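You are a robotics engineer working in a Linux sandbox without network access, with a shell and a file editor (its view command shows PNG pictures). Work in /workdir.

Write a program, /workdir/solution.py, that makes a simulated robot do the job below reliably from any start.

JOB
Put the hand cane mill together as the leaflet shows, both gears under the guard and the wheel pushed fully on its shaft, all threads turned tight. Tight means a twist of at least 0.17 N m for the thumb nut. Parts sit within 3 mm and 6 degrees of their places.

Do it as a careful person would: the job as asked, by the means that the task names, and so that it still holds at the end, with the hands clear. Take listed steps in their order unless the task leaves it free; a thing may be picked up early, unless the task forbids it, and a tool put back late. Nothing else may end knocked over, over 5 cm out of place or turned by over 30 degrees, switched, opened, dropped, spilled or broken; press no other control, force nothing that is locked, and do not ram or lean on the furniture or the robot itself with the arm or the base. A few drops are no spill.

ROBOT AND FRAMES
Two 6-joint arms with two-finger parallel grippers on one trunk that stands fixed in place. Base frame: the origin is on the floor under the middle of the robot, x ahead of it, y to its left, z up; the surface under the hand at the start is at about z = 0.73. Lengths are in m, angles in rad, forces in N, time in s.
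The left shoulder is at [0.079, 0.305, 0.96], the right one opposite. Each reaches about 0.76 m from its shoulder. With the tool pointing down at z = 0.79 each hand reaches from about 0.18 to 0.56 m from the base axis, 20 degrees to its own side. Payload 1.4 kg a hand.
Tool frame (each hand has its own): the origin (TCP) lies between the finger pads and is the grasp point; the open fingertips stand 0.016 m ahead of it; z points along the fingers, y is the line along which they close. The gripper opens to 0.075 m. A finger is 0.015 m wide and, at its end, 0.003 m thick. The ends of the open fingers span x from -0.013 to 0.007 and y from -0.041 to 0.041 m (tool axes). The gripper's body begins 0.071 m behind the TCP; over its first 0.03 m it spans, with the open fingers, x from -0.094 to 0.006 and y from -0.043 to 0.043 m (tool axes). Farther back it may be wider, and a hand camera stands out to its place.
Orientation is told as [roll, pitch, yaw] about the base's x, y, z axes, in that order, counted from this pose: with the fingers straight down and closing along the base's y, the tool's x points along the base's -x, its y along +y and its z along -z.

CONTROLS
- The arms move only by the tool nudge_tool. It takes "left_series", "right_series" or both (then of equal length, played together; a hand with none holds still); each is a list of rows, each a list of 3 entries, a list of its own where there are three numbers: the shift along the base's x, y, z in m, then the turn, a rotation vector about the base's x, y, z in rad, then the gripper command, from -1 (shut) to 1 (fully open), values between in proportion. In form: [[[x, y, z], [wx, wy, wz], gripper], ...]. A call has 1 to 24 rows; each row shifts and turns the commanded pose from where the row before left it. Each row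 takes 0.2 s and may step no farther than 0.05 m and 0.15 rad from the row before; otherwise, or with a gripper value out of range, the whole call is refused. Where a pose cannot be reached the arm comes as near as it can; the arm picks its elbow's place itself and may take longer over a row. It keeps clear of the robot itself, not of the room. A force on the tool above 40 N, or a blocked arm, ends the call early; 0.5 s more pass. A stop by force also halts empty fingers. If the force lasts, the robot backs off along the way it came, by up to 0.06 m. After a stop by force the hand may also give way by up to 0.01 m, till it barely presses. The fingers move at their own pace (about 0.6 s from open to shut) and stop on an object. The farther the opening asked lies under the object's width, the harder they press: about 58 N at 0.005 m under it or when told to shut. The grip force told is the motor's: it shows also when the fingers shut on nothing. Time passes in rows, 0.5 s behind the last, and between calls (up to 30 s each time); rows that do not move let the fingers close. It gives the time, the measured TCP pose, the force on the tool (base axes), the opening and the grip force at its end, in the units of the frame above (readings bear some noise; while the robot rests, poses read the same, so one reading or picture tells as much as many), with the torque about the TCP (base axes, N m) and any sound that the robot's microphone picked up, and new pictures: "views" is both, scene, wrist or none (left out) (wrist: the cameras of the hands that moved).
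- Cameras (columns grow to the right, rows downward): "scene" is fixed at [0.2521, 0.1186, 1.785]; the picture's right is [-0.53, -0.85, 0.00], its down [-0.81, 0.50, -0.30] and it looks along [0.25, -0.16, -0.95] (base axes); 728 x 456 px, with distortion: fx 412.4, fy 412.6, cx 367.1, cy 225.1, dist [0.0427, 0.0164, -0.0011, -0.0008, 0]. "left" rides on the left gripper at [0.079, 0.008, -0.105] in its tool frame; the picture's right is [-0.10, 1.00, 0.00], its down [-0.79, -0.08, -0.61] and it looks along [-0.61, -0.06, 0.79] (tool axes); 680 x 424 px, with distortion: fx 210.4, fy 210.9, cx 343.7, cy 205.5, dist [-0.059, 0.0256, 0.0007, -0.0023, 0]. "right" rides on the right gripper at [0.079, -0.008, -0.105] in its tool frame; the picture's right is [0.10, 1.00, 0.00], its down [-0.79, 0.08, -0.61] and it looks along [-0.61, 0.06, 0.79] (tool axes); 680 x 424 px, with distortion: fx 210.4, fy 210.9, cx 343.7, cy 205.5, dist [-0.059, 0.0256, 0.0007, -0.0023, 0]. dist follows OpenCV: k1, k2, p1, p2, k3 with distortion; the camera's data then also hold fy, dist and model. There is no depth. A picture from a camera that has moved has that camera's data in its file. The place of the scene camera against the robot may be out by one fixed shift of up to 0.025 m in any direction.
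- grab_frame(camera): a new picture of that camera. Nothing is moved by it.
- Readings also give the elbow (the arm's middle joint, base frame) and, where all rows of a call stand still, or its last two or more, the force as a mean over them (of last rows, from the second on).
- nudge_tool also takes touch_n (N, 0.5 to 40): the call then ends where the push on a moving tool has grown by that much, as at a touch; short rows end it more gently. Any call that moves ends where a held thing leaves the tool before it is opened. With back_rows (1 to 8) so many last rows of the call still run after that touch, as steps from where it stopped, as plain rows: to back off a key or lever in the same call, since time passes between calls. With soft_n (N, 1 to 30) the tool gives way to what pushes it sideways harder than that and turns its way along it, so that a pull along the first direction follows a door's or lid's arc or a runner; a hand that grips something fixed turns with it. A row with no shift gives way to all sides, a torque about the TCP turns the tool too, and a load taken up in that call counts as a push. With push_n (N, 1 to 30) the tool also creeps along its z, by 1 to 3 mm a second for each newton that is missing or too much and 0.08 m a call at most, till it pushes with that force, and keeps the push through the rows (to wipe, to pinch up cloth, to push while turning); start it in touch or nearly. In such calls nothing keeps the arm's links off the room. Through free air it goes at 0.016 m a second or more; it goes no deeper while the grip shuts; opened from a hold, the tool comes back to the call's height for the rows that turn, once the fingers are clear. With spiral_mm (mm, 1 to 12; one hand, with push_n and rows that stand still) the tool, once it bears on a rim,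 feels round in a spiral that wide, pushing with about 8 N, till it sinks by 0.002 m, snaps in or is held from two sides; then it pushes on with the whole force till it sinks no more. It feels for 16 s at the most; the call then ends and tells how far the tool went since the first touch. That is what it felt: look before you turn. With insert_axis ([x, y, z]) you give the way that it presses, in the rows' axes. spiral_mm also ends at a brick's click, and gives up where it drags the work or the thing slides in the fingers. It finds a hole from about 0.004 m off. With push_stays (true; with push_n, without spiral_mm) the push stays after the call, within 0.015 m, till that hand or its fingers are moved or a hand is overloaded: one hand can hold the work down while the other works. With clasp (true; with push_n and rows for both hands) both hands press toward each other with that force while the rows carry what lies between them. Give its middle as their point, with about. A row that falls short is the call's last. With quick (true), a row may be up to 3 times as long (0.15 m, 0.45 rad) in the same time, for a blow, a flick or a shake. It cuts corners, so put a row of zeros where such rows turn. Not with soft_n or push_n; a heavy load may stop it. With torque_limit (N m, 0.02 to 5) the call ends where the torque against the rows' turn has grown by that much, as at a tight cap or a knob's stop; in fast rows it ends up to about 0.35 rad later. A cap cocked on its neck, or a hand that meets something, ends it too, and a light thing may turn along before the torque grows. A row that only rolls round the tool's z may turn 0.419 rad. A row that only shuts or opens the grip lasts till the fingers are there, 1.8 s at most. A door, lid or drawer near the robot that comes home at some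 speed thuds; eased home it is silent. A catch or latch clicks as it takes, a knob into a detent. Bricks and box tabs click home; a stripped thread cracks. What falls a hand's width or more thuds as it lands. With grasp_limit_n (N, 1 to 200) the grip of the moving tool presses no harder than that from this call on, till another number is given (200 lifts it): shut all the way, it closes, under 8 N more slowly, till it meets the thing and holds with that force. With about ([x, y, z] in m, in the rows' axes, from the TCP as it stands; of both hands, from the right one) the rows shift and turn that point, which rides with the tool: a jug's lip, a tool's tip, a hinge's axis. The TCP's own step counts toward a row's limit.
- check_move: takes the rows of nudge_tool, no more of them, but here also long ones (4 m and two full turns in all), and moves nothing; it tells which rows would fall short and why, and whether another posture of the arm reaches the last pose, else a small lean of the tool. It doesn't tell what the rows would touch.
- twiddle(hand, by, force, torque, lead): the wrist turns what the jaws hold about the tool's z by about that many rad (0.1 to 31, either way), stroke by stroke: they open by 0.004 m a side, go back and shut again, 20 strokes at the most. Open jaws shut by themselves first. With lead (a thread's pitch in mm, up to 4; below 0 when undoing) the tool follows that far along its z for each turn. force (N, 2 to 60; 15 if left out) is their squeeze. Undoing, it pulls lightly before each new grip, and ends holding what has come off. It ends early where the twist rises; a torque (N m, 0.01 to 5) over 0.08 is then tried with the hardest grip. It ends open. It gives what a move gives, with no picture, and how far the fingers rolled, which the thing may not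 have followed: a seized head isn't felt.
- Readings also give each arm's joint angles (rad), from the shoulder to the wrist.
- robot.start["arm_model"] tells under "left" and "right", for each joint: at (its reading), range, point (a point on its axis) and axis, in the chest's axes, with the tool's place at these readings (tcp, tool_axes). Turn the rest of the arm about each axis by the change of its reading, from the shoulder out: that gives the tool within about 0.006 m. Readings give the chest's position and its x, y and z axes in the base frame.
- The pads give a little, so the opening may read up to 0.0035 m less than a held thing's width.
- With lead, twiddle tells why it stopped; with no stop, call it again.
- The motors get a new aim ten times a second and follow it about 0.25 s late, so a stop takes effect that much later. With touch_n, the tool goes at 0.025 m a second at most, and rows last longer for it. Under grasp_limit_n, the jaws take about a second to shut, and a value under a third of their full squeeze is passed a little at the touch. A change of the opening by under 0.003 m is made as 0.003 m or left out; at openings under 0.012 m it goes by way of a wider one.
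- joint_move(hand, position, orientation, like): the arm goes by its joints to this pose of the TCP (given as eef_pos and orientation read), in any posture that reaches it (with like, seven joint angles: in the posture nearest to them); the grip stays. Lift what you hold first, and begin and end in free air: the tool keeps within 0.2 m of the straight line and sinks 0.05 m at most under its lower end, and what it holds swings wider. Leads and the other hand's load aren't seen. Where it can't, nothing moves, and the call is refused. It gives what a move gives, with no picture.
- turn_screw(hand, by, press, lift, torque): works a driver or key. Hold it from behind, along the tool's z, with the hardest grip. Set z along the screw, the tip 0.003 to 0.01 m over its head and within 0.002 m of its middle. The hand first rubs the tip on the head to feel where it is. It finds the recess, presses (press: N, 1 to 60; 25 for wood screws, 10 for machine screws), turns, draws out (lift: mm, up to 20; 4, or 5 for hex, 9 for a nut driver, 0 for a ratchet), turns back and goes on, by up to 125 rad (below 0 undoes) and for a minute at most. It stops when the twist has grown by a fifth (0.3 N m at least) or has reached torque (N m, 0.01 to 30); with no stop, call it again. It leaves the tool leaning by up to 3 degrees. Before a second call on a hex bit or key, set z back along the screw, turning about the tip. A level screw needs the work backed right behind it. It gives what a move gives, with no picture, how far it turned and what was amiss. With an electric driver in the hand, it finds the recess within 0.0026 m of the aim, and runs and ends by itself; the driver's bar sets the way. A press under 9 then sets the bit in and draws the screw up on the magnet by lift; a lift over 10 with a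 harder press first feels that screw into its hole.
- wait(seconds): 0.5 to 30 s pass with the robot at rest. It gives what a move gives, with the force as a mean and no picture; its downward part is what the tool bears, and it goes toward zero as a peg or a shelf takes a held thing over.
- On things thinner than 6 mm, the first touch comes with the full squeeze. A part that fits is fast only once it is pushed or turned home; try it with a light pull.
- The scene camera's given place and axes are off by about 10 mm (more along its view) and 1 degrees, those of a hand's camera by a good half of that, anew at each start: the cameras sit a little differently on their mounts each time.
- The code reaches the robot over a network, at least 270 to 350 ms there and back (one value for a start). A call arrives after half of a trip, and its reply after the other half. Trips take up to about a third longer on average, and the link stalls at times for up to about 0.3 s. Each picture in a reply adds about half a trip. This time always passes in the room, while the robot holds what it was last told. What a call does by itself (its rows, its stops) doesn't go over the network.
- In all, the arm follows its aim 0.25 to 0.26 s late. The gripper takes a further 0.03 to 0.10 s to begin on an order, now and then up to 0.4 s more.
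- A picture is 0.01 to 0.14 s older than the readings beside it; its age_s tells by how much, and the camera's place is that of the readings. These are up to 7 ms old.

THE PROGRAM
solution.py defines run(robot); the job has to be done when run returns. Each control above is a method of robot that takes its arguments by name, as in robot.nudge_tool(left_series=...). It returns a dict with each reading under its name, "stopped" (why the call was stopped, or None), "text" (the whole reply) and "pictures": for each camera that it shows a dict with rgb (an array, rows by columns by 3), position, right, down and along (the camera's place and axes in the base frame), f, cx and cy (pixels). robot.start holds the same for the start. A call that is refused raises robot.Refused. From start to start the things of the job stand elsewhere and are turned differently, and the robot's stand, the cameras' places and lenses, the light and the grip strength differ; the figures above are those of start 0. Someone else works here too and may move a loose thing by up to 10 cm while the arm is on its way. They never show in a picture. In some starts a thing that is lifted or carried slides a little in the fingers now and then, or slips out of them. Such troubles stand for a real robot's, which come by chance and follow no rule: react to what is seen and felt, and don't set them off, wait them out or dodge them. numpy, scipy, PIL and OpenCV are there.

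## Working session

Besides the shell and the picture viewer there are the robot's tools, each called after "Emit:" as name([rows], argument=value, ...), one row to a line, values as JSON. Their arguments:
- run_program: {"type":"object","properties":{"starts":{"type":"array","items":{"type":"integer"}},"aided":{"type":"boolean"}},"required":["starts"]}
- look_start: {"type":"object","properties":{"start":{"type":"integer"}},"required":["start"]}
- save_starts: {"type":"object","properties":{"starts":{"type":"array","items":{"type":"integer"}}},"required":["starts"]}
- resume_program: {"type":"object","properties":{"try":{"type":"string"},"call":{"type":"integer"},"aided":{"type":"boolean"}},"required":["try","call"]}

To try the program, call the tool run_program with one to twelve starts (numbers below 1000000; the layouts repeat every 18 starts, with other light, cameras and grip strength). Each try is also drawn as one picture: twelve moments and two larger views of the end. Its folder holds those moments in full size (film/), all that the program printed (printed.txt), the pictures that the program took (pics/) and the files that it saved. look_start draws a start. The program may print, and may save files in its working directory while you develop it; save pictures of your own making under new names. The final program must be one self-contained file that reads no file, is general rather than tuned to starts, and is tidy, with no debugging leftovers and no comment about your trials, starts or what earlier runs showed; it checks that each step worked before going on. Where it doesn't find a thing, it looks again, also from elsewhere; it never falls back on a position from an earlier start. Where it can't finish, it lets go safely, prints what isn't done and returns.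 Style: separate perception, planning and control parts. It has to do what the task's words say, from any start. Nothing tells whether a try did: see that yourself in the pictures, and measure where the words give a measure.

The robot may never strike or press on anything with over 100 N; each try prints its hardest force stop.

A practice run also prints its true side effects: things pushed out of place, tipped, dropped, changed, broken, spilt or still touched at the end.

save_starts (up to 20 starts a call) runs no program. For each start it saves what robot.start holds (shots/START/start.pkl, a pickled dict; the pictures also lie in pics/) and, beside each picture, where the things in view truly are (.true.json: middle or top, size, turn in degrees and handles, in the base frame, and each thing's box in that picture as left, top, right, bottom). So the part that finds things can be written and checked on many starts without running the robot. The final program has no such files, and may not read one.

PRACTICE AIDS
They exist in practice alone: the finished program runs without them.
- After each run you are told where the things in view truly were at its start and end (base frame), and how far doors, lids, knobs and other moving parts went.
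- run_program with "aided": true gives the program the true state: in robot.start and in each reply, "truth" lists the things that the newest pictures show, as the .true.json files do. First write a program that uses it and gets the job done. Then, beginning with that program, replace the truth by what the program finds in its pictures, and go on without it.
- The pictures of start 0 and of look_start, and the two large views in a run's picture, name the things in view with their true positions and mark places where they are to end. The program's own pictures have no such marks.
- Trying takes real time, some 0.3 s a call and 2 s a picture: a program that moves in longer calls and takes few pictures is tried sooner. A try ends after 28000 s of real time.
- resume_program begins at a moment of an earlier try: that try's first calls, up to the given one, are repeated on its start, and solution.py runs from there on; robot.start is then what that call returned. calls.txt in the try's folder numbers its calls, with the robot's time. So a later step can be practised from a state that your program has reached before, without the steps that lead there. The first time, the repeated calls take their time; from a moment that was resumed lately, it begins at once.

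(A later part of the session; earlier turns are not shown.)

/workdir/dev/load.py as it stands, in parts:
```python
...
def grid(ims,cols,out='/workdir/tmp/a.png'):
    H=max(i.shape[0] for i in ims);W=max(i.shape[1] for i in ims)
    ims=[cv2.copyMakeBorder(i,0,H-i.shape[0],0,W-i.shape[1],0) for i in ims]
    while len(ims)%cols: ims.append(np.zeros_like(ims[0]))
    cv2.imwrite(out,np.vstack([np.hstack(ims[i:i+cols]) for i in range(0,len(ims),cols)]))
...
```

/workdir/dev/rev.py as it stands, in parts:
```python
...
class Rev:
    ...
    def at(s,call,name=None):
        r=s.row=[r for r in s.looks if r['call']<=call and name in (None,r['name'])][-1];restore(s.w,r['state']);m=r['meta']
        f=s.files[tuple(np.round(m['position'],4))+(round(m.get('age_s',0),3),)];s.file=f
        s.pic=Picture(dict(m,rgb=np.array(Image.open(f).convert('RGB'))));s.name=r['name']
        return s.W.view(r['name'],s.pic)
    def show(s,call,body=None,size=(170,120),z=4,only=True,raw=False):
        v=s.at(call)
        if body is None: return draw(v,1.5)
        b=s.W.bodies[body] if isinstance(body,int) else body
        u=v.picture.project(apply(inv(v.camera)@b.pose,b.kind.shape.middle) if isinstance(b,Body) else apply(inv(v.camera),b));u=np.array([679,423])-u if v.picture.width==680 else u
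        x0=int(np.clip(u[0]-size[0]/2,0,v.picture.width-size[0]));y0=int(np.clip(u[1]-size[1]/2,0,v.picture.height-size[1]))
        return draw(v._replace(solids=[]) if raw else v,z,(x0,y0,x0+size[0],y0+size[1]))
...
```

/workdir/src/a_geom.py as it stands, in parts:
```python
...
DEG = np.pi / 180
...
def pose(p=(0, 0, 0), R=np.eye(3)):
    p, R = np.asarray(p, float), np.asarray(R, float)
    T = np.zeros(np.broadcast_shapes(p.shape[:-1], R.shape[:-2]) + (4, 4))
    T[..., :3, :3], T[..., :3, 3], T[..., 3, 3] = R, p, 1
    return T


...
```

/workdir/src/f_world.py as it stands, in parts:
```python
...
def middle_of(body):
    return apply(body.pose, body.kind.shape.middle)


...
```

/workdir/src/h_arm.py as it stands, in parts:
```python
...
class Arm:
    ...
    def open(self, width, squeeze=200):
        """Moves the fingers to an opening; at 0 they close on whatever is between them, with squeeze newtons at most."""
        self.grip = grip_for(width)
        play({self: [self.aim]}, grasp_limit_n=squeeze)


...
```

View /workdir/tmp/a.png

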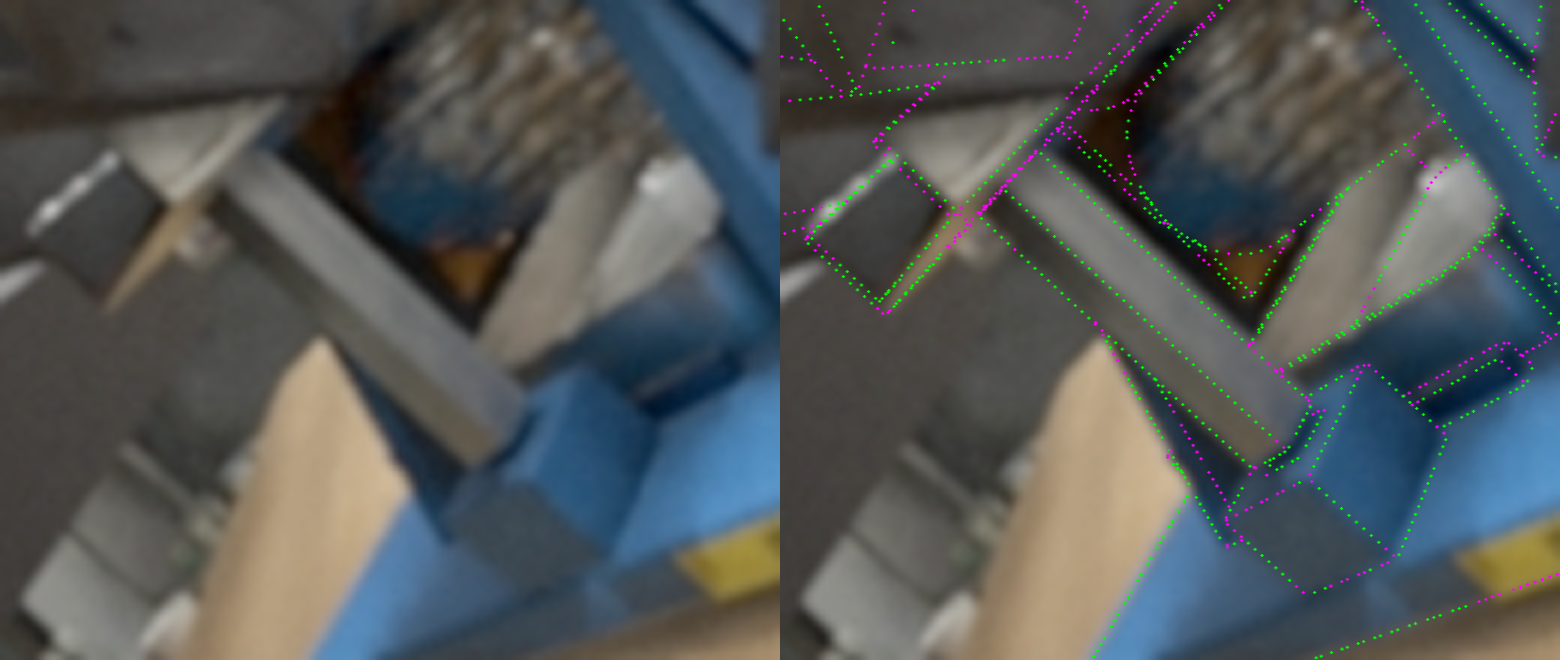

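```bash
cd /workdir; cat > tmp/v.py <<'E'
exec(open('/workdir/dev/rev.py').read())
R=Rev('030_start41')
ims=[]
for c in (1196,1202,1206,1211):
    R.at(c);b=R.W.bodies[10];t=[t for t in R.row['truth'] if t['name']=='feed chute'];print(c,middle_of(b)*1e3,b.pose[:3,2],t)
    ims+=[R.show(c,10,(180,140),4)]
grid(ims,2)
E
python tmp/v.py;  sed -n '1925,2135p' runs/030_start41/log.txt | grep -v MOVED | sed -E 's/(lef|rig)[0-9]:[0-9\/]+ //g; s/ +/ /g; s/\[ /[/g; s/ (hal|dou|sho|lon|top|jui|thu|han|gea)[0-9]+:[0-9\/]+L?//g; s/ tz .*//' | grep -vE '> . 5 p' | cut -c1-125 | grep -vE 'search (half|double|short|gear|hand|long|thumb|top|juice)' | head -150
```

```text
1196 [451.33 -49.06 743.27] [ 0.02 -0.98  0.21] [{'name': 'feed chute', 'centre': [0.453, -0.049, 0.743], 'size': [0.036, 0.062, 0.078], 'yaw': -89.0, 'tilt': 77, 'foot_top_z': [0.717, 0.769]}]
1202 [451.82 -49.03 743.06] [ 0.01 -0.97  0.22] [{'name': 'feed chute', 'centre': [0.453, -0.049, 0.743], 'size': [0.036, 0.062, 0.078], 'yaw': -89.0, 'tilt': 77, 'foot_top_z': [0.717, 0.769]}]
1206 [451.91 -48.79 742.97] [ 0.01 -0.97  0.22] [{'name': 'feed chute', 'centre': [0.453, -0.049, 0.743], 'size': [0.036, 0.062, 0.078], 'yaw': -89.0, 'tilt': 77, 'foot_top_z': [0.717, 0.769]}]
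1211 [452.13 -48.27 742.78] [ 0.01 -0.97  0.23] [{'name': 'feed chute', 'centre': [0.452, -0.047, 0.743], 'size': [0.036, 0.062, 0.078], 'yaw': -88.0, 'tilt': 77, 'foot_top_z': [0.717, 0.769]}]
1538 look left fra0:68/121 *fee10:71/126
1541 _enter left feed chute 
1546 look left fra0:62/91 *fee10:76/126U
1546 _glance feed_chute10 [0. 4.5 19.5] 
1546 inspect [306. 45.6 792.1] 0.09 
1547 > r 19 p [347.3 -27. 829.6] lag [-0.2 1.3 -0.9] [0.4 0.4 -0.4] F [1.5 0.2 0.2] w 75.0
1548 look right fra0:58/165 fee10:48/84U
1548 triangulate [1.1 -0.5 1.2 -0.8 -0.5 -0. ]
1549 > r 19 p [275.1 -429.4 974.2] lag [-1.4 0.9 -1.9] [0.2 0.4 0.3] F [0.9 -0.1 1.1] w 75.0
1553 look left fra0:64/84 *fee10:74/114
1555 TROUBLE _enter the left arm has not got where it was sent
1556 > l 2 p [316.6 58.4 844.3] lag [-1.1 -0.4 -0.6] [-0.4 0.1 0.1] F [-1.6 1.5 9. ] w 35.7
1557 > l 3 p [317. 58.9 845. ] lag [-0.4 -0.4 4.4] [-0. -0.2 -0.1] F [-0.4 -2.5 5.8] w 35.7
1558 > l 6 p [296. 34.6 846.3] lag [4.2 4.8 11.5] [2.1 -2. -0.6] F [-0.9 2. -0.2] w 35.7
1558 TROUBLE insert the left arm has not got where it was sent
1558 TROUBLE deliver the left arm has not got where it was sent
1558 recover 
1558 get_free
1559 > l 3 p [290.8 30.9 833.9] lag [5.1 3.8 12.3] [2. -2.2 -0.7] F [0.2 -1.9 -1.3] w 35.7
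1560 let_go left
1561 > l 3 p [279.1 20.8 817. ] lag [6.1 5.9 11. ] [2.1 -2.5 -0.6] F [0.3 -2. -0.9] w 35.7
1561 withdraw left [0. 0. 1000.]
1562 > l 1 p [279. 21.3 816.6] lag [6.2 5.4 11.4] [2. -2.6 -0.7] F [0.3 -1.1 0. ] w 42.5
1563 > l 11 p [274.2 13.1 898.4] lag [4.9 7.9 14.5] [2. -2.5 -0.6] F [0.2 0. -1.5] w 42.5
1564 look left *fra0:60/181
1564 locate feed_chute10
1564 search feed_chute10 [275.3 13.7 750. ] 0.33
1564 -> fit 0.63/58[279.1 23.7 785.3] fit 0.47/110[280.6 22.4 772.8] fit 0.49/77[261.6 0.2 754.9]
1564 inspect [279.1 23.7 785.3] 0.1445
1566 > l 1 p [254.1 14.1 926.1] lag [-0.9 0.2 1.1] [-0.1 -0.3 -0.4] F [0.7 -1.8 1.6] w 74.4
1567 look left fra0:60/226
1567 search feed_chute10 [279.1 23.7 785.3] 0.12
1567 -> fit 0.64/67[284.8 21.7 781.8] fit 0.63/66[284.3 19.9 784.7] fit 0.49/106[278.9 15.3 775.1]
1567 adopt feed_chute10 fit 0.64/67
1567 inspect [284.8 21.7 781.8] 0.0917 
1569 > l 28 p [278.9 433.2 968.7] lag [-1.1 -0. 2.1] [-0.4 0.4 0.1] F [2.2 0.4 0.5] w 74.4
1570 > r 19 p [314.5 -35.6 848.8] lag [2.1 2. -1. ] [0.6 0.3 -0. ] F [-2.1 -1.1 0.9] w 75.0
1571 look right fra0:57/208 fee10:17/131L
1571 search feed_chute10 [284.8 21.7 781.8] 0.025
1571 -> fit 0.35/137[299. 12.2 750.3] fit 0.34/150[298.9 11.6 751.3] fit 0.30/106[267.8 13.9 749.3]
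1572 > r 19 p [274.8 -428.2 974.2] lag [-1. -0.3 -1.9] [0.2 0.5 0.2] F [1.8 -0.3 0.1] w 75.0
1573 look scene fra0:65/199
1573 search feed_chute10 [275.3 13.7 750. ] 0.16
1573 -> fit 0.62/31[287. 23.3 780.8] fit 0.51/23[300. 49.6 785.7] fit 0.42/35[259.7 -6.7 756.4]
1573 inspect [259.7 -6.7 756.4] 0.1445
1574 > r 17 p [298.9 -77.2 879.7] lag [0.1 2.3 -2. ] [0.7 0.5 -0. ] F [-0.4 -1.1 -0.3] w 75.0
1575 look right fra0:50/230
1575 search feed_chute10 [259.7 -6.7 756.4] 0.12
1575 -> fit 0.35/96[316.3 48. 783.5] fit 0.27/124[234.7 25.2 762. ] fit 0.27/97[249.7 -111.8 766.3]
1575 search feed_chute10 [275.3 13.7 750. ] 0.8
1575 -> fit 0.51/58[204.9 -630.1 755.5] fit 0.51/61[293.6 -651.3 741.6] fit 0.58/31[286.8 23.1 781. ]
1575 inspect [204.9 -630.1 755.5] 0.1445
1576 > r 23 p [232.5 -582.5 890. ] lag [-0.5 -0.7 -0.5] [-0. 0.2 0.2] F [1.9 -0.7 -0.5] w 75.0
1577 look right 
1577 search feed_chute10 [204.9 -630.1 755.5] 0.12
1577 -> fit 0.47/108[208.4 -627. 739.3] fit 0.43/116[186.2 -625.1 742.9] fit 0.43/109[210.3 -630.3 734.8]
1577 adopt feed_chute10 fit 0.47/108
1577 inspect [208.4 -627. 739.3] 0.0917 
1578 > r 10 p [195.7 -640.6 831.5] lag [-0.9 2.4 -2.2] [0.6 -0.1 0.3] F [-1.7 2.8 0.6] w 75.0
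1579 look right fee10:28/160
1579 search feed_chute10 [208.4 -627. 739.3] 0.025
1579 -> fit 0.40/176[219.7 -651.8 756.6] fit 0.32/202[200.2 -649. 745.5] fit 0.33/133[208.4 -647.6 738.5]
1579 inspect [293.6 -651.3 741.6] 0.1445
1580 > r 7 p [267.6 -641.7 883.4] lag [-0. -0.2 0. ] [-0.1 0.3 -0.2] F [0.4 -2.1 0.4] w 75.0
1581 look right
1581 search feed_chute10 [293.6 -651.3 741.6] 0.12
1581 -> fit 0.56/91[359.4 -661.9 751.3] fit 0.49/102[337.3 -661.7 748.6] fit 0.40/149[266.2 -666.1 744.9]
1581 adopt feed_chute10 fit 0.56/91
1581 inspect [359.4 -661.9 751.3] 0.0917 
1582 > r 19 p [396.1 -597.3 804.8] lag [0.8 0.5 -0.9] [-0.4 0.5 0.3] F [0.9 0.4 0. ] w 75.0
1583 look right fee10:33/156
1583 search feed_chute10 [359.4 -661.9 751.3] 0.025
1583 -> fit 0.37/130[376. -667.8 745.5] fit 0.35/143[351.6 -666.1 755.9] fit 0.33/156[363.7 -658.8 759.8]
1583 inspect [270. 80. 750.] 0.1445
1584 > r 18 p [275.1 -430.9 972.6] lag [-1. 2.4 -0.4] [0.4 0.1 -0.2] F [1.3 -0.7 1.1] w 75.0
1585 > l 19 p [248. 97.3 892.5] lag [0.9 0.5 -0.6] [0.3 0.2 0.1] F [-0.1 1.7 1. ] w 74.4
1586 look left fra0:52/248
1586 search feed_chute10 [270. 80. 750.] 0.12
1586 -> fit 0.45/72[278.8 161.9 744.7] fit 0.40/112[308.5 41.7 791.5] fit 0.39/106[256.3 64.2 730.4]
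1586 adopt feed_chute10 fit 0.45/72
1586 inspect [278.8 161.9 744.7] 0.0917 
1587 > l 24 p [310.7 216.4 810.4] lag [-0.1 0.6 0.3] [-0.6 0.5 0.2] F [-0.3 -0.5 1.1] w 74.4
1588 look left fra0:67/264 fee10:42/97
1588 search feed_chute10 [278.8 161.9 744.7] 0.025
1588 -> fit 0.48/119[299.8 162.2 764.6] fit 0.48/106[300.6 165. 783.2] fit 0.46/101[281.9 155.9 749.4]
1588 inspect [270. -70. 750.] 0.1445
1589 > l 14 p [279.5 431. 968.9] lag [-1.8 2. 2.1] [0.3 0.5 -0.4] F [0.2 -0.5 -0.8] w 74.4
1590 > r 14 p [311.1 -141.5 873.7] lag [-1.7 3.3 -2.4] [0.4 0.1 -0. ] F [0. 0.1 0.3] w 75.0
1591 look right fra0:47/220
1591 search feed_chute10 [270. -70. 750.] 0.12
1591 -> fit 0.39/110[300. 12. 754.6] fit 0.34/99[294.8 13.4 751.9] fit 0.26/113[232.7 19.4 750. ]
1591 inspect [420. 80. 750.] 0.1445
1592 > r 10 p [433.6 2.2 873.2] lag [0.1 0.2 -2. ] [-0. 0.4 -0.1] F [-2.9 -1.2 -1. ] w 75.0
1593 look right fra0:64/181
1593 search feed_chute10 [420. 80. 750.] 0.12
1593 -> fit 0.49/51[298.8 54.6 783. ] fit 0.37/149[374.8 -8.6 790.8] fit 0.27/145[392.5 -30.3 770.8]
1593 adopt feed_chute10 fit 0.49/51
1593 inspect [298.8 54.6 783. ] 0.0917 
1594 > r 21 p [276.3 -428.6 972.9] lag [-2.3 0. -0.8] [0. 0.3 0.1] F [1.6 -0.1 0.8] w 75.0
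1596 > l 34 p [301.7 37.2 872.7] lag [0.1 0.2 0.3] [0.1 -0.6 -0.5] F [-1.8 2.6 -0.9] w 74.4
1597 look left fra0:65/66 fee10:42/85 rig2:72/282
1597 search feed_chute10 [298.8 54.6 783. ] 0.025
1597 -> fit 0.60/85[304.6 52.6 773.9] fit 0.56/74[303.6 52.3 774.8] fit 0.49/69[286.3 42.9 778.6]
1597 adopt feed_chute10 fit 0.60/85
1597 finish feed_chute10 feed chute
1597 examine feed_chute10 feed chute
1598 look left fra0:77/55 *fee10:58/72
1598 inspect [301.9 53.6 771. ] 0.08 
1600 > l 47 p [278.6 433.4 969.4] lag [-0.7 -0.4 1.6] [-0.1 0.5 0.2] F [0.6 0.6 0.4] w 74.4
1601 > r 21 p [295.2 9.3 839.8] lag [-0.9 1.4 -1.7] [0.6 0.1 -0. ] F [0.5 0.2 -0.9] w 75.0
1602 look right fra0:48/226 *fee10:21/173
1602 inspect [302. 53.6 771. ] 0.08 
1603 > r 18 p [313.9 -11.7 817.5] lag [-0.6 0.8 -0.6] [0.5 -0.1 0.5] F [-1.7 -1.4 0.3] w 75.0
1604 look right fra0:54/229 *fee10:26/140
1604 inspect [301.9 53.7 771. ] 0.08 
1605 > r 20 p [311.8 -1.3 829.5] lag [-0.2 0.2 -1. ] [-0.3 -0.6 -0.1] F [-0.8 -0.1 -1.5] w 75.0
1606 look right fra0:57/172 *fee10:19/140
1606 OFF [-8.1 2.7 -14.3] 11.5
1606 = False
1606 fetch feed_chute10 feed chute 
1606 route L 2.6
1606 pick feed_chute10 left w2 g[-16.6 0.6 80. ] z[0 -10 -99] seat 
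1608 > r 29 p [275.3 -429.4 973. ] lag [-1.2 0.8 -0.6] [0.1 0.3 -0.3] F [-1. 1.3 -1.3] w 75.0
1608 close_on feed_chute10 left w2 g[-16.6 0.6 80. ] z[0 -10 -99] seat
1609 > l 1 p [278.3 432.8 969.4] lag [-0.4 0.2 1.6] [-0.2 0.3 0.1] F [-0.1 0.4 0.3] w 27.0
1611 > l 32 p [289.8 53.7 855.9] lag [1.3 0.8 -1.2] [-0. -0.8 -0.5] F [-0.6 1.6 0.1] w 27.0
1612 look left *fee10:62/10
1616 look left *fee10:0/0
1618 look left *fee10:0/0
1620 > l 1 p [291.3 54.6 814.4] lag [0.1 0.1 0.2] [-0. -0. 0.] F [-0.7 -1. 1.6] w 0.0
1621 > l 1 p [291.1 55.8 812.6] lag [0.3 -1.1 2. ] [0. 0.1 -0. ] F [1.3 -1.5 -0.7] w 26.0
1622 > l 7 p [292.1 54.4 850.9] lag [-1. 0.6 2. ] [0.3 0.2 0.2] F [-0.8 1.9 -0.1] w 26.0
1622 TROUBLE close_on the fingers did not close well on the feed chute
1622 TROUBLE pick the fingers did not close well on the feed chute
1622 TROUBLE fetch the fingers did not close well on the feed chute
1622 recover 
1622 get_free
1622 finish feed_chute10 feed chute
1622 examine feed_chute10 feed chute
1623 look left *fee10:0/0
1623 inspect [301.9 53.7 771. ] 0.08 
1625 > l 33 p [279.2 431.5 970.5] lag [-1.2 1.6 0.6] [0.4 0.4 0.4] F [1.7 1.1 1.2] w 26.0
1626 > r 21 p [292.4 8.6 839. ] lag [1.9 2.1 -0.9] [0.7 0.3 0.1] F [-0.4 -0.9 0.3] w 75.0
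1627 look right fra0:47/228 *fee10:23/170
1627 inspect [302. 53.7 771. ] 0.08 
1628 > r 24 p [312.3 -13.1 820.1] lag [1. 2.3 -3.3] [-0.2 -0.1 0. ] F [-2.5 -0.3 1. ] w 75.0
1629 look right fra0:54/226 *fee10:23/138
1629 inspect [301.9 53.7 771. ] 0.08 
1630 > r 20 p [311. -2.2 829.7] lag [0.6 1.2 -1.2] [-0.1 -0.4 -0.1] F [0.3 0.2 -2.6] w 75.0
1631 look right fra0:57/175 *fee10:20/141
```

View /workdir/tmp/a.png

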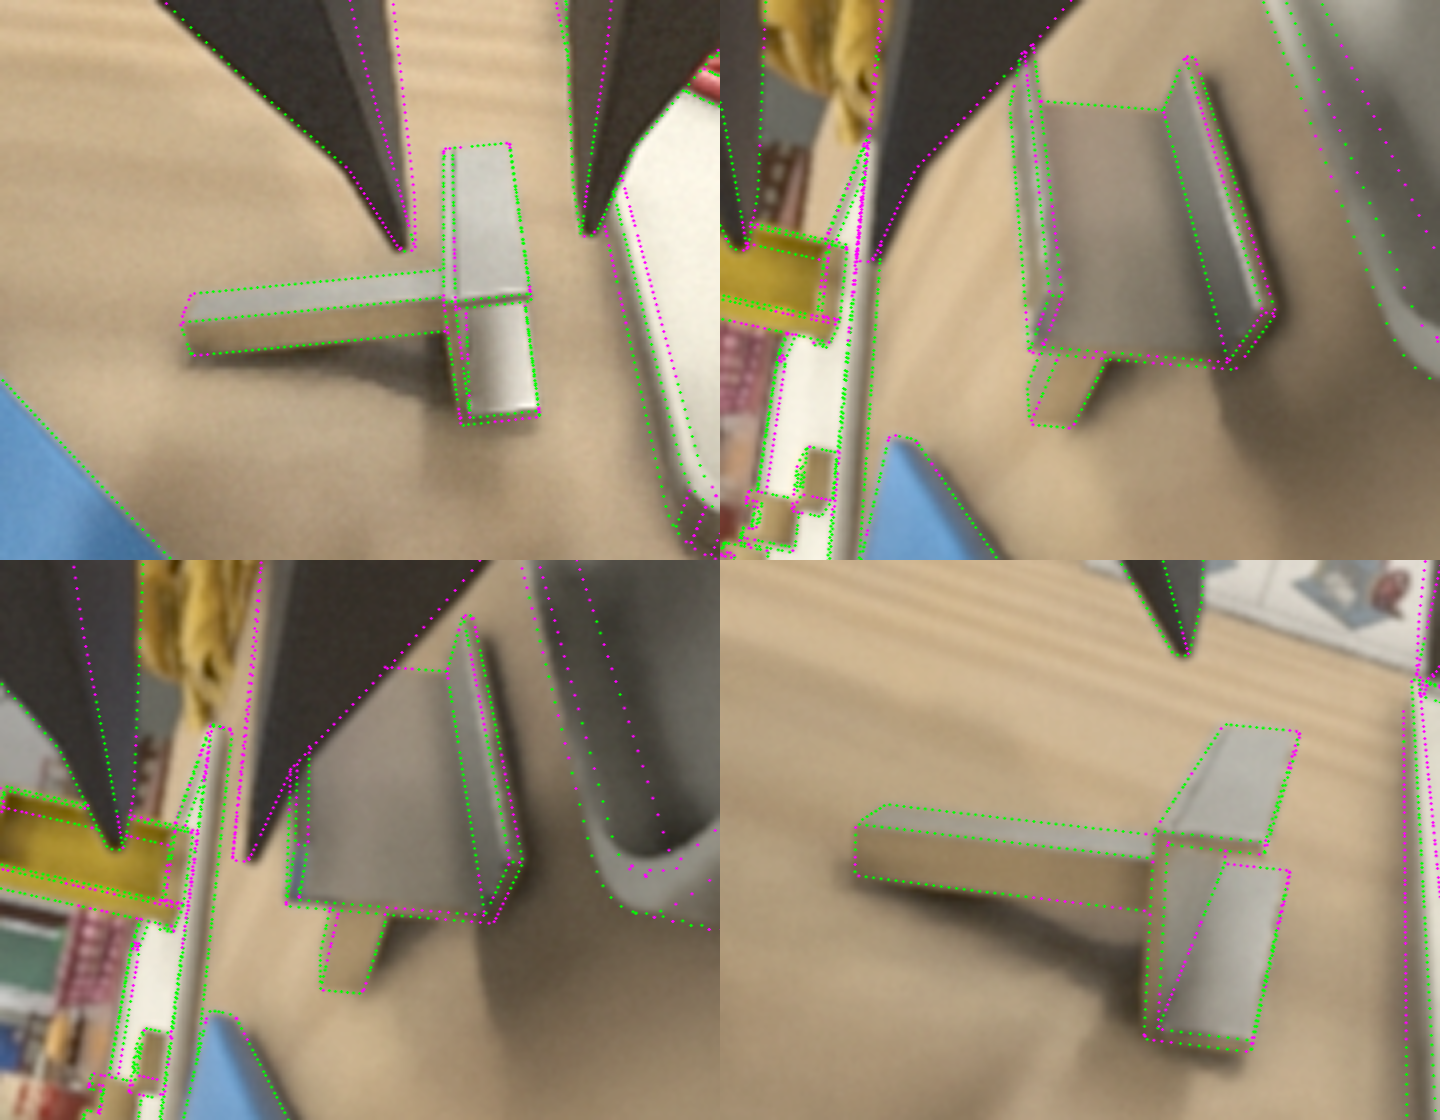

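```bash
cd /workdir; cat src/h_arm.py; cat > tmp/v.py <<'E'
exec(open('/workdir/dev/rev.py').read())
R=Rev('030_start41')
for m in R.moves:
    if 1550<=m['call']<=1562:
        r=m['reply'];a=m['args'];rows=a.get('left_series')
        print(m['call'],{k:v for k,v in a.items() if 'series' not in k},len(rows),np.sum([x[0] for x in rows],0)*1e3,np.sum([x[1] for x in rows],0)/DEG,'->',np.array(r['left_eef_pos'])*1e3,np.array(r['left_orientation'])/DEG,np.array(r['left_joint angles']),r['left_ft_force'],r['stopped'],r['clock'],r.get('text','')[:300])
E
python tmp/v.py; sed -n 1936,1950p runs/030_start41/log.txt | cut -c1-150
```

```text
# ======================================================================================
# Control: moving the arms
# ======================================================================================
class Trouble(Exception):
    """A step did not go as planned."""


def grip_for(opening):
    return float(np.clip(2 * opening / FULL_OPENING - 1, -1, 1))


def play(aims, **options):
    """Plays joint aims, one a row, for one arm or both; raises Trouble if the robot stops short."""
    first = next(iter(aims))
    for i in range(0, len(aims[first]), 24):
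        series = {}
        for arm, rows in aims.items():
            poses = arm.chain.tool(np.array([arm.aim] + list(rows[i:i + 24])))
            series[arm.side + '_series'] = [[(B[:3, 3] - A[:3, 3]).tolist(), rotvec(B[:3, :3] @ A[:3, :3].T).tolist(),
                                             arm.grip] for A, B in zip(poses, poses[1:])]
            arm.aim = rows[i:i + 24][-1]
        reply = first.call('nudge_tool', **series, **options)
        if reply['stopped'] or 'now the measured' in reply['text'] or 'out of reach' in reply['text']:
            for arm in aims:
                if 'left the tool' in (reply['stopped'] or ''):
                    arm.dropped, arm.tool.load = True, 0.0
                else:
                    arm.blocked = bool(reply['stopped'])
                arm.restart()
            raise Trouble(f'a move ended early ({reply["stopped"] or "out of reach"})')


class Arm:
    """Drives one soft arm to true poses. Its aim leads them by what it gives under its load and by a learnt trim."""
    STIFFNESS = np.array([450, 450, 450, 14, 14, 14.0])
    MOST_TRIM = np.array([2, 2.5, 3.5, 4, 4, 4]) * DEG

    def __init__(self, robot, world, side):
        self.robot, self.world, self.side = robot, world, side
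        self.tool = world.tools[side]
        self.chain = self.tool.chain
        self.reply, self.grip, self.held_width, self.leeway = robot.start, 1.0, 0.0, np.zeros(3)
        self.dropped = self.blocked = False
        self.restart()

    @property
    def load(self):
        return self.world.load_of(self.tool)

    @property
    def force(self):
        return np.array(self.reply[self.side + '_ft_force'])

    @property
    def pressure(self):
        """The force on the tool that its load's weight does not account for."""
        return norm(self.force + 9.81 * self.tool.load * Z)

    @property
    def pressing(self):
        """Whether the tool bears on something, beyond what friction may feign."""
        return self.pressure > 10

    @property
    def emptied(self):
        """Whether the load has slipped out of the fingers."""
        return bool(self.load) and (self.dropped or self.tool.opening < min(self.held_width / 2, MM if self.load.lost else 1))

    def restart(self):
        """Goes on from where the arm is, after the robot itself has moved or stopped it."""
        self.trim = np.zeros(6)
        self.aim = self.aim_for(self.tool.posture)

    def call(self, control, **arguments):
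        try:
            self.reply = getattr(self.robot, control)(**arguments)
        except self.robot.Refused as refusal:
            self.restart()
            raise Trouble(f'the robot refused: {refusal}')
        self.world.follow(self.reply)
        return self.reply

    def aim_for(self, posture):
        self.goal = q = self.tool.reading_for(posture)
        sag = (self.chain.gravity(q, self.tool.load) - self.chain.gravity(q, 0)) / self.STIFFNESS if self.tool.load else 0
        return q - sag + self.trim

    def timing(self, path, pace):
        """When, in rows of at most pace metres, each posture of a path is reached."""
        poses = self.chain.tool(path)
        turn = norm((poses[1:, :3, :3] - poses[:-1, :3, :3]).reshape(-1, 9)) / 2 ** 0.5
        length = np.maximum(norm(np.diff(poses[:, :3, 3], axis=0)) / pace, turn / min(0.13, 8 * pace))
        return np.r_[0, np.cumsum(length + 1e-9)]

    @staticmethod
    def rows(path, time):
        """The path, cut into rows that begin and end gently."""
        share = np.ones(int(time[-1]) + (3 if time[-1] > 1.5 else 1))
        share[[0, -1]] = 0.35
        return list(np.array([np.interp(np.cumsum(share) / share.sum() * time[-1], time, q) for q in path.T]).T)

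    def move(self, stretches, pace, **options):
        """Moves through stretches of true postures, slowing down between them."""
        aims = [self.aim]
        for stretch in stretches:
            path = aims[-1:] + [self.aim_for(q) for q in stretch]
            path = np.vstack(path[:1] + [posture_line(a, b, 0.02)[1:] for a, b in zip(path, path[1:])])
            aims += self.rows(path, self.timing(path, pace))
        play({self: aims[1:] + aims[-1:]}, **options)

    def postures(self, poses):
        postures = self.chain.solve(np.array(poses))
        least = np.minimum(self.chain.room(self.tool.posture) - 2 * DEG, 1 * DEG)
        if (self.chain.room(postures) < least).any() or abs(np.diff(postures, axis=0)).max(initial=0) > 0.7:
            raise Trouble(f'the {self.side} arm cannot reach there')
        return postures

    def glide(self, poses, pace=0.012, **options):
        """Moves the tool along straight lines through the poses."""
        path = []
        for A, B in zip([self.tool.pose] + list(poses), poses):
            step = step_between(A, B)
            count = int(max(norm(step[:3]) / 0.015, norm(step[3:]) / 0.08)) + 1
            path += [blend(A, B, k / count) for k in range(1, count + 1)]
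        self.move([self.postures(path)], pace, **options)

    def travel(self, T):
        """Goes to a tool pose by a way that is clear of everything known."""
        goal, body = self.chain.solve(T), self.load
        load = apply(body.local, body.kind.shape.skin(8)) if body else np.zeros((0, 3))
        path = self.chain.room(goal).min() > 0 and find_path(
            self.chain, free_space(self.world, self.tool), self.tool.posture, goal, self.tool.opening, load)
        if not path:
            raise Trouble(f'the {self.side} arm finds no free way')
        self.trim = np.zeros(6)
        self.move([[q] for q in path[1:]], 0.03)
        if norm(self.lag()) > 4.5 * MM and self.pressure < 6:
            self.restart()
            self.move([[goal]], 0.03)
        self.check_lag((4.5 if self.pressing else 22) * MM)

    def park(self):
        if norm(self.tool.posture - self.tool.home) > 0.15:
            self.travel(self.chain.tool(self.tool.home))

    def lag(self):
        """The shift by which the tool has fallen short of its last goal."""
        goal, now = self.chain.tool(np.array([self.goal, self.tool.q]))
        return goal[:3, 3] - now[:3, 3]

    def check_lag(self, most=22 * MM):
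        """After a move through free air the arm has to be near its goal."""
        twist = norm(step_between(*self.chain.tool(np.array([self.goal, self.tool.q])))[3:])
        if norm(self.lag()) > most or twist > 6 * DEG:
            self.blocked = True
            raise Trouble(f'the {self.side} arm has not got where it was sent')

    def learn(self, gain):
        """Trims the aim by a share of what the last move, made through free air, has fallen short."""
        self.check_lag()
        self.trim = np.clip(self.trim + gain * (self.goal - self.tool.q), -self.MOST_TRIM, self.MOST_TRIM)
        self.goal = self.goal + gain * (self.tool.q - self.goal)

    def miss(self, T, point=(0, 0, 0)):
        """How far a point of the tool is from where it would be at T, with a little added for the turn."""
        return norm(apply(T, point) - apply(self.tool.pose, point)) + 0.03 * norm(step_between(T, self.tool.pose)[3:])

    def settle(self, T, back, tolerance, point=(0, 0, 0), tries=4):
        """Comes to a pose in free air. Each try ends with the same short approach, so friction acts alike in each."""
        self.leeway = np.zeros(3)
        for _ in range(tries):
            if self.miss(T, point) < tolerance:
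                break
            self.move([[q] for q in self.postures([shifted(T, d * MM * back) for d in (5, 3, 1, 0)])], 0.008)
            if self.pressing:
                return self.check_lag(4.5 * MM)
            self.learn(0.9 if self.miss(T, point) > 2 * MM else 0.6)

    def advance(self, start, direction, distance, step, firmness):
        """Goes along a line from start, in steps, till it is held back by firmness; gives how far it got.

        It gives way to a push from the side, as the soft arm would else wedge what it holds against a wall.
        """
        for gone in np.linspace(0, distance, int(np.ceil(distance / step)) + 1)[1:]:
            for _ in range(4):
                self.glide([shifted(start, gone * direction + self.leeway)], pace=0.005)
                push = self.force - self.force @ direction * direction
                self.leeway = self.leeway + 1.5 * MM * ramp(norm(push), 2.5, 10) * unit(push)
                held_back = self.lag() @ direction > firmness or norm(self.force) > 24
                if not held_back or norm(push) < 4.5:
                    break
            if held_back:
                break
        return (self.tool.pose - start)[:3, 3] @ direction

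    def back_out(self, direction, distance):
        """Draws the tool back gently. Tells whether it has come free."""
        self.relax()
        return self.advance(self.tool.pose, direction, max(distance, MM), 6 * MM, 9 * MM) > distance - 9 * MM

    def relax(self):
        """Stops pressing on whatever the tool touches."""
        self.leeway = np.zeros(3)
        self.move([[self.tool.posture]], 0.01)

    def open(self, width, squeeze=200):
        """Moves the fingers to an opening; at 0 they close on whatever is between them, with squeeze newtons at most."""
        self.grip = grip_for(width)
        play({self: [self.aim]}, grasp_limit_n=squeeze)


def glide_together(arms, grasps, way, pace=0.01):
    """Moves a thing that both hands hold, at the grasps, through a way of close poses."""
    paths = [np.array([arm.aim] + [arm.aim_for(q) for q in arm.postures(way @ grasp)]) for arm, grasp in zip(arms, grasps)]
    time = np.r_[0, np.cumsum(np.max([np.diff(arm.timing(path, pace)) for arm, path in zip(arms, paths)], axis=0))]
    play({arm: arm.rows(path, time) for arm, path in zip(arms, paths)})
1550 {} 5 [-2.08 -0.44 -7.65] [-1.54  1.48  0.16] -> [311.9  53.2 845.1] [   4.58   34.09 -128.  ] [ 1.13  0.66  0.    1.74  0.96  2.14 -1.07] [-1.2, -3.2, 6.0] None 3044.3 
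1551 {} 5 [-1.53 -1.85 -4.32] [-0.86  0.97  0.14] -> [311.9  52.9 844.3] [   4.53   33.69 -127.88] [ 1.13  0.66  0.    1.73  0.96  2.13 -1.07] [-0.9, -2.2, 8.2] None 3046.2 
1552 {} 5 [-1.55 -1.59 -3.57] [-0.6   0.72  0.01] -> [312.1  52.7 843.1] [   4.64   33.92 -128.11] [ 1.13  0.66  0.    1.74  0.95  2.13 -1.07] [-1.0, 0.7, 10.8] None 3048.1 
1554 {} 5 [-0.47 -0.59 -1.41] [-0.23  0.21  0.21] -> [312.1  52.7 843.1] [   4.53   33.8  -128.23] [ 1.13  0.66  0.    1.74  0.95  2.13 -1.07] [-1.2, 1.6, 9.1] None 3051.1 
1555 {} 5 [-2.19 -2.02 -3.7 ] [-0.88  0.97  0.5 ] -> [312.   52.  842.6] [   4.13   33.8  -128.29] [ 1.13  0.67  0.    1.73  0.96  2.13 -1.07] [-0.2, -0.1, 12.9] None 3052.9 
1556 {} 2 [2.29 1.6  3.61] [ 1.2  -0.81 -0.39] -> [313.1  52.4 843.2] [   3.9    34.21 -128.51] [ 1.12  0.67  0.    1.72  0.97  2.13 -1.07] [-1.6, 1.5, 9.0] None 3054.2 
1557 {} 3 [1.15 0.48 5.65] [ 0.45 -0.11 -0.1 ] -> [313.5  52.9 843.9] [   3.67   34.09 -128.51] [ 1.12  0.67  0.    1.72  0.97  2.13 -1.08] [-0.4, -2.5, 5.8] None 3055.7 
1558 {} 6 [-17.05 -18.52   8.62] [-0.    0.43  0.62] -> [292.2  28.9 845.5] [   3.38   31.05 -127.71] [ 1.18  0.7   0.    1.63  1.05  2.06 -1.  ] [-0.9, 2.0, -0.2] None 3057.9 
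1559 {} 3 [ -4.43  -5.05 -11.26] [-2.09  1.98  0.52] -> [287.1  25.1 833.2] [   2.81   28.13 -127.31] [ 1.18  0.71  0.    1.64  1.01  2.02 -1.  ] [0.2, -1.9, -1.3] None 3059.3 
1560 {} 5 [-5.28 -4.03 -6.14] [-2.01  2.19  0.65] -> [281.7  20.7 827.5] [   1.89   25.32 -126.91] [ 1.18  0.71  0.    1.63  1.    1.97 -1.  ] [0.4, 1.1, -1.2] None 3061.2 
1561 {} 3 [ -5.93  -5.19 -11.89] [-1.93  2.52  0.82] -> [275.6  14.8 816.4] [   1.09   22.12 -126.62] [ 1.18  0.72  0.    1.63  0.97  1.91 -1.  ] [0.3, -2.0, -0.9] None 3062.8 
1562 {'grasp_limit_n': 200} 1 [0. 0. 0.] [0. 0. 0.] -> [275.5  15.3 816. ] [   0.97   22.17 -126.57] [ 1.18  0.72  0.    1.64  0.97  1.91 -1.  ] [0.3, -1.1, 0.0] None 3064.2 
1546      look left fra0:62/91 lon15:60/47 top16:67/332 jui8:51/31 rig2:51/524 thu6:77/77 thu14:76/82 lef1:43/125 han17:84/41 *fee10:76/126U
1546      _glance feed_chute10 [ 0.   4.5 19.5] 
1546       inspect [306.   45.6 792.1] 0.09 
1547         > r 19 p [347.3 -27.  829.6] lag [-0.2  1.3 -0.9] [ 0.4  0.4 -0.4] F [1.5 0.2 0.2] w 75.0 tz 0.01
1548        look right fra0:58/165 lon15:64/92 lef1:66/318 top16:69/244 sho7:58/30 fee10:48/84U jui8:56/62 dou12:44/66 hal13:60/66 hal11:34/30 thu14:7
1548       triangulate [ 1.1 -0.5  1.2 -0.8 -0.5 -0. ]
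1549        > r 19 p [ 275.1 -429.4  974.2] lag [-1.4  0.9 -1.9] [0.2 0.4 0.3] F [ 0.9 -0.1  1.1] w 75.0 tz 0.01
1550       > l 5 p [315.1  58.7 844.6] lag [-1.7 -2.  -4.8] [-1.   1.1  0.2] F [-1.2 -3.2  6. ] w 35.7 tz 0.03
1551       > l 5 p [315.1  58.4 843.8] lag [-1.7 -1.7 -4. ] [-0.7  0.8  0. ] F [-0.9 -2.2  8.2] w 35.7 tz 0.02
1552       > l 5 p [315.3  58.2 842.6] lag [-1.9 -1.5 -2.8] [-0.8  1.   0.3] F [-1.   0.7 10.8] w 35.7 tz 0.06
1553      look left fra0:64/84 lon15:59/45 top16:67/323 jui8:51/32 rig2:52/521 thu6:76/76 thu14:72/80 lef1:46/120 *fee10:74/114
1554       > l 5 p [315.6  58.9 844.2] lag [-2.3 -2.1 -4.3] [-1.   1.1  0.6] F [-1.2  1.6  9.1] w 35.7 tz 0.02
1555       > l 5 p [315.5  58.1 843.7] lag [-2.2 -1.4 -3.8] [-1.2  0.8  0.4] F [-0.2 -0.1 12.9] w 35.7 tz -0.01
1555      TROUBLE _enter the left arm has not got where it was sent
1556      > l 2 p [316.6  58.4 844.3] lag [-1.1 -0.4 -0.6] [-0.4  0.1  0.1] F [-1.6  1.5  9. ] w 35.7 tz -0.04
```

```bash
cd /workdir; cut -c1-80 tmp/surv.txt; grep -c "passed its limit" runs/029*/log.txt runs/030*/log.txt | tr '\n' ' '; cat tmp/routes.py; sed -n 1,148p src/g_planner.py
```

```text
020_start1 r7/7:73 r7/7:72 r7/7:73 l8/8:70 l7/8:68 l12/12:72 [2, 2] [ 0.45 -0.1 
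020_start14 r11/11:72 r10/10:70 r11/11:71 l10/11:70 l12/12:71 l9/10:67 [2, 2] [-
020_start15 r7/7:74 r6/7:72 r8/8:74 l10/12:68 l10/10:70 l10/10:69 [2, 2] [ 0.01 
020_start2 r10/10:73 r8/9:71 r9/10:69 l6/7:64 l7/7:66 l11/11:69 [2, 2] [-0.09 -0
020_start3 r8/8:73 r7/7:73 r8/8:70 l6/7:65 l6/7:65 l12/12:68 [2, 2] [-0.17 -0.03
020_start4 r11/15:63 r11/13:65 r10/11:62 l9/10:69 l10/10:68 l14/14:67 [2, 2] [-0
020_start6 r8/8:75 r7/7:73 r7/7:70 l7/8:66 l6/7:65 l10/11:65 [2, 2] [ 0.53 -0.08
020_start7 r8/8:72 r6/7:70 r8/8:70 l6/7:65 l7/7:66 l11/11:69 [2, 2] [ 0.05  0.09
021_start11 r7/7:74 r8/8:75 r8/8:71 l7/7:66 l6/7:67 l12/12:65 [2, 2] [ 0.06  0.0
021_start13 r10/10:70 r9/9:71 r8/8:73 l10/10:69 l10/10:70 l10/10:67 [2, 2] [-0.5
021_start14 r11/11:72 r10/10:70 r10/10:70 l10/11:70 l10/10:71 l14/14:67 [2, 2] [
021_start15 r7/7:74 r6/7:73 r8/8:73 l10/12:69 l10/10:71 l10/10:69 [2, 2] [-0.12 
021_start2 r10/10:73 r7/9:71 r9/10:68 l6/7:66 l7/7:67 l7/7:66 [2, 2] [-0.07 -0.2
021_start3 r7/7:73 r7/7:72 r9/9:70 l6/7:65 l6/7:65 l12/12:69 [2, 2] [-0.08  0.03
021_start4 r10/14:63 r10/13:64 r10/11:62 l9/10:68 l10/10:69 l14/14:67 [2, 2] [-0
021_start6 r8/8:76 r7/7:73 r7/7:70 l7/8:65 l6/7:64 l10/11:65 [2, 2] [ 0.43 -0.02
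022_start0 r12/12:69 r9/9:73 r10/10:69 l6/7:69 l7/7:69 l8/8:69 [2, 2] [-0.19 -0.
022_start11 r7/7:75 r8/8:74 r8/8:72 l7/7:66 l7/7:67 l12/12:68 [2, 2] [ 0.18 -0.0
022_start13 r10/10:70 r9/9:70 r8/8:73 l10/10:70 l11/11:69 l5/5:72 [2, 2] [-0.32 
022_start15 r7/7:75 r6/7:72 r8/8:73 l10/12:68 l10/10:71 l10/10:69 [2, 2] [ 0.14 
022_start17 r7/7:70 r7/7:70 r8/9:67 l7/7:69 l7/7:69 l9/9:66 [2, 2] [ 0.52 -0.07 
022_start2 r10/10:72 r9/9:71 r9/10:68 l6/7:65 l7/7:64 l11/11:69 [2, 2] [-0.08 -0
022_start4 r11/15:63 r10/13:65 r10/11:62 l9/10:69 l10/10:70 l14/14:67 [2, 2] [-0
022_start6 r8/8:74 r7/7:74 r7/7:70 l7/8:65 l6/7:64 l10/11:65 [2, 2] [ 0.55 -0.15
runs/029_start22/log.txt:0 runs/029_start23/log.txt:0 runs/029_start25/log.txt:0 runs/029_start26/log.txt:0 runs/029_start27/log.txt:0 runs/029_start28/log.txt:0 runs/029_start30/log.txt:0 runs/029_start34/log.txt:0 runs/029_start37/log.txt:0 runs/030_start38/log.txt:0 runs/030_start39/log.txt:0 runs/030_start41/log.txt:0 runs/030_start42/log.txt:23 runs/030_start43/log.txt:0 runs/030_start50/log.txt:0 runs/030_start51/log.txt:0 runs/030_start54/log.txt:0 runs/030_start55/log.txt:0 exec(open('/workdir/dev/rev.py').read())
SITE_YAW=float(sys.argv[2])*DEG;CNT=int(sys.argv[1]);which=eval(sys.argv[3])
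for s in map(int,sys.argv[4:]):
    w=Job(Fake(start_of(s)));W=w.world;L,F=layout(s);t=time.process_time()
    for b,(k,T) in zip([W.trays[0]]+W.parts[:8]+[W.trays[1]]+W.parts[8:],L): b.reset(None,T,scatter(1,1));b.lost=False
    W.frame.lost=False;W.frame.reset(None,work_site(Ground(free_space(W,skip=[W.frame]),W.trays),w.arms,F),scatter(1,1))
    out=[]
    for k,seat in enumerate(LEAFLET):
        b=w.choose(seat)
        if k in which:
            sp=free_space(W,skip=[b]);lift=lifting_way(sp,b.kind.shape,b.pose,np.zeros((0,3)))
            r=Router(w.arms,sp,b.kind,lift,w.goals(seat,SAME[None]),w.spots(b,CNT));leg=r.first_leg()
            rel=r.hops[-1][3][0].goals[r.hops[-1][3][1]].release*1e3 if leg else None
            out.append('%s:%s%.1f%s'%(b.kind.name[:3],''.join('LR'[h[0]] for h in r.hops),r.cost,'/%d'%norm(rel) if leg and rel.any() else ''))
        b.reset(W.frame,seat.pose,scatter(1,1));b.seat=seat
    print(*sys.argv[1:3],s,(W.frame.pose[:2,3]*1e3).round(),'room%.0f'%(1e3*Ground(free_space(W,skip=[W.frame]+W.parts),W.trays).room(apply(W.frame.pose,FRAME.shape.skin(10))).min()),*out,'t%d'%(time.process_time()-t),flush=True)


# ======================================================================================
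# Planning: free space
# ======================================================================================
ATTITUDES = np.array([turns(Z, azimuth * DEG) @ turns(Y, -tilt * DEG) @ TOOL_DOWN @ turns(Z, roll * DEG)
                      for tilt in range(0, 70, 11) for azimuth in range(0, 360, 20 if tilt else 360)
                      for roll in range(0, 360, 30 if tilt else 10)])


def hand_points(openings, fine):
    """Points on the hand, in the tool's frame, for each opening."""
    half = np.asarray(openings, float)[..., None, None] / 2 * Y
    rigid = np.vstack([PALM.skin(8 if fine else 18), CAMERA_STALK.skin(12 if fine else 22)])
    fingers = [shape.skin(5 if fine else 11) + side * half for shape, side in zip(FINGER_HULLS, (1, -1))]
    return np.concatenate(fingers + [np.broadcast_to(rigid, half.shape[:-2] + rigid.shape)], axis=-2)


class Space:
    """The solids that the robot keeps clear of, over the table and short of what stands behind the trays."""

    def __init__(self, solids, back=np.inf, floor=TABLE):
        self.solids, self.back, self.floor = list(solids), back, floor
        corners = [apply(T, shape.vertices) for shape, T in self.solids]
        self.boxes = [np.float32([v.min(0) - FAR_ENOUGH, v.max(0) + FAR_ENOUGH]) for v in corners]
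        self.spikes = [tip for shape, T in self.solids if shape is FRAME.shape for tip in apply(T, STUD_TIPS)]

    def plus(self, solids):
        return Space(self.solids + list(solids), self.back, self.floor)

    def gap(self, points):
        """The least clearance of each set of points; points has the shape (sets, points, 3)."""
        gap = np.full(len(points), FAR_ENOUGH)
        if not len(points):
            return gap
        axes = np.ascontiguousarray(np.moveaxis(points, -1, 0), np.float32)
        low, high = axes.min(2).T, axes.max(2).T
        gap = np.minimum(gap, np.minimum(low[:, 2] - self.floor, self.back - high[:, 0]))
        for (shape, T), (a, b) in zip(self.solids, self.boxes):
            sets = np.flatnonzero((low < b).all(1) & (high > a).all(1) & (gap > -2 * MM))
            x, y, z = axes[:, sets]
            i, j = np.nonzero((x > a[0]) & (x < b[0]) & (y > a[1]) & (y < b[1]) & (z > a[2]) & (z < b[2]))
            if len(i):
                np.minimum.at(gap, sets[i], shape.distance(apply(inv(T), points[sets[i], j])))
        return gap

    def hand_gap(self, tools, openings, fine=True):
        """The hand's clearance at each tool pose. Spikes, which slip between its points, are measured from their side."""
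        openings = np.broadcast_to(openings, len(tools))
        gap = np.concatenate([np.zeros(0)] + [
            self.gap(apply(tools[i:i + 200], hand_points(openings[i:i + 200], fine))) for i in range(0, len(tools), 200)])
        for spike in self.spikes:
            x, y, z = apply(inv(tools), [spike])[:, 0].T
            finger = FINGER_HULLS[0].distance(np.c_[x, abs(y) - openings / 2, z])
            gap = np.minimum(gap, np.minimum(finger, PALM.distance(np.c_[x, y, z])) - STUD_RADIUS)
        return gap

    def arm_gap(self, chain, q):
        links = chain.links(q)
        return self.gap(np.concatenate([apply(links[k], ARM_LINKS[k].skin(28)) for k in (1, 2)], axis=1))

    def whole_gap(self, chain, q, opening):
        return min(self.hand_gap(chain.tool(q[None]), opening, False)[0], self.arm_gap(chain, q[None])[0])


def free_space(world, tool=None, skip=()):
    """The space among the things that no hand holds; for a given tool, also around the other arm and its load."""
    solids = [(body.kind.shape, body.pose) for body in world.known()
              if body not in skip and not (body.held and tool in (None, body.parent))]
    solids += [solid for other in world.tools.values() if tool not in (None, other) for solid in other.solids()]
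    return Space(solids + [(TRUNK, SAME), (MAST, SAME)], world.back_edge() + 0.035)


def beside_parked(space, arms):
    """For each arm, the space that is left to it while the other is parked."""
    return [space.plus(solid for other in arms if other is not arm for solid in other.tool.solids(other.tool.home))
            for arm in arms]


class Ground:
    """The bare table top between the trays' outer edges, as a map of distances from what stands on it."""
    CELL = 2 * MM
    CORNER = np.array([0.1, -0.9])

    def __init__(self, space, trays):
        edges = np.vstack([apply(tray.pose, tray.kind.shape.vertices) for tray in trays])[:, 1]
        (x0, y0), (x1, y1) = self._cells(np.array([[NEAR_EDGE, edges.min() + 0.02], [space.back, edges.max() - 0.02]]))
        bare = np.zeros((900, 450), np.uint8)
        bare[y0:y1, x0:x1] = 1
        for shape, T in space.solids:
            corners = apply(T, shape.vertices)
            if corners[:, 2].min() < TABLE + 0.04:
                cv2.fillConvexPoly(bare, cv2.convexHull(self._cells(corners)), 0)
        self.distances = self.CELL * (cv2.distanceTransform(bare, cv2.DIST_L2, 5)
                                      - cv2.distanceTransform(1 - bare, cv2.DIST_L2, 5))

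    def _cells(self, points):
        return np.clip(np.round((points[..., :2] - self.CORNER) / self.CELL), 0, [449, 899]).astype(np.int32)

    def room(self, points):
        cells = self._cells(points)
        return self.distances[cells[..., 1], cells[..., 0]]

    def spots(self, radius, count):
        """Well spread places with room for a thing of that radius and for the fingers."""
        grid = ground((NEAR_EDGE, 0.62), (-0.5, 0.51), 0.01)
        grid = grid[self.room(grid) > radius + 0.016]
        spots, apart = [], np.full(len(grid), 0.11)
        while len(spots) < count and apart.max(initial=0) > 0.02:
            spots.append(grid[np.argmax(apart - 0.15 * norm((grid - (0.34, 0, TABLE)) * (2, 0.6, 0)))])
            apart = np.minimum(apart, norm(grid - spots[-1]))
        return spots


def line(T, shift, spacing=0.016):
    """Poses along a straight way that starts shift away from T and ends at T."""
    return shifted(T, np.linspace(1, 0, int(np.ceil(norm(shift) / spacing)) + 1)[:, None] * shift)


def polyline(T, shifts):
    """Poses along a way that leads through the shifts from T and ends at T."""
    corners = np.vstack([shifts, np.zeros(3)])
    return np.concatenate([line(shifted(T, b), a - b)[:-1] for a, b in zip(corners, corners[1:])] + [T[None]])


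def posture_line(q0, q1, spacing=0.035):
    return q0 + np.linspace(0, 1, int(abs(q1 - q0).max() / spacing) + 2)[:, None] * (q1 - q0)


def find_path(chain, space, start, goal, opening, load, margin=16 * MM):
    """Postures from start to goal that keep the arm and its load (points in the tool's frame) clear, or None."""
    points = np.vstack([hand_points(opening, False), load])

    def gaps(q):
        return np.minimum(space.gap(apply(chain.tool(q), points)), space.arm_gap(chain, q))

    ends = np.array([start, goal])
    allowance = gaps(ends) - 2.5 * MM
    marks = apply(chain.tool(ends), [(0, 0, 0), (0, 0, -0.12)])

    def free(a, b):
        q = posture_line(a, b)
        away = norm(apply(chain.tool(q), [(0, 0, 0), (0, 0, -0.12)])[:, None] - marks).min(2)
        need = np.minimum((allowance + 0.25 * np.maximum(away - 6 * MM, 0)).min(1), margin)
        return all((gaps(q[k::3]) >= need[k::3]).all() for k in (1, 2, 0))

    if free(start, goal):
        return [start, goal]
```

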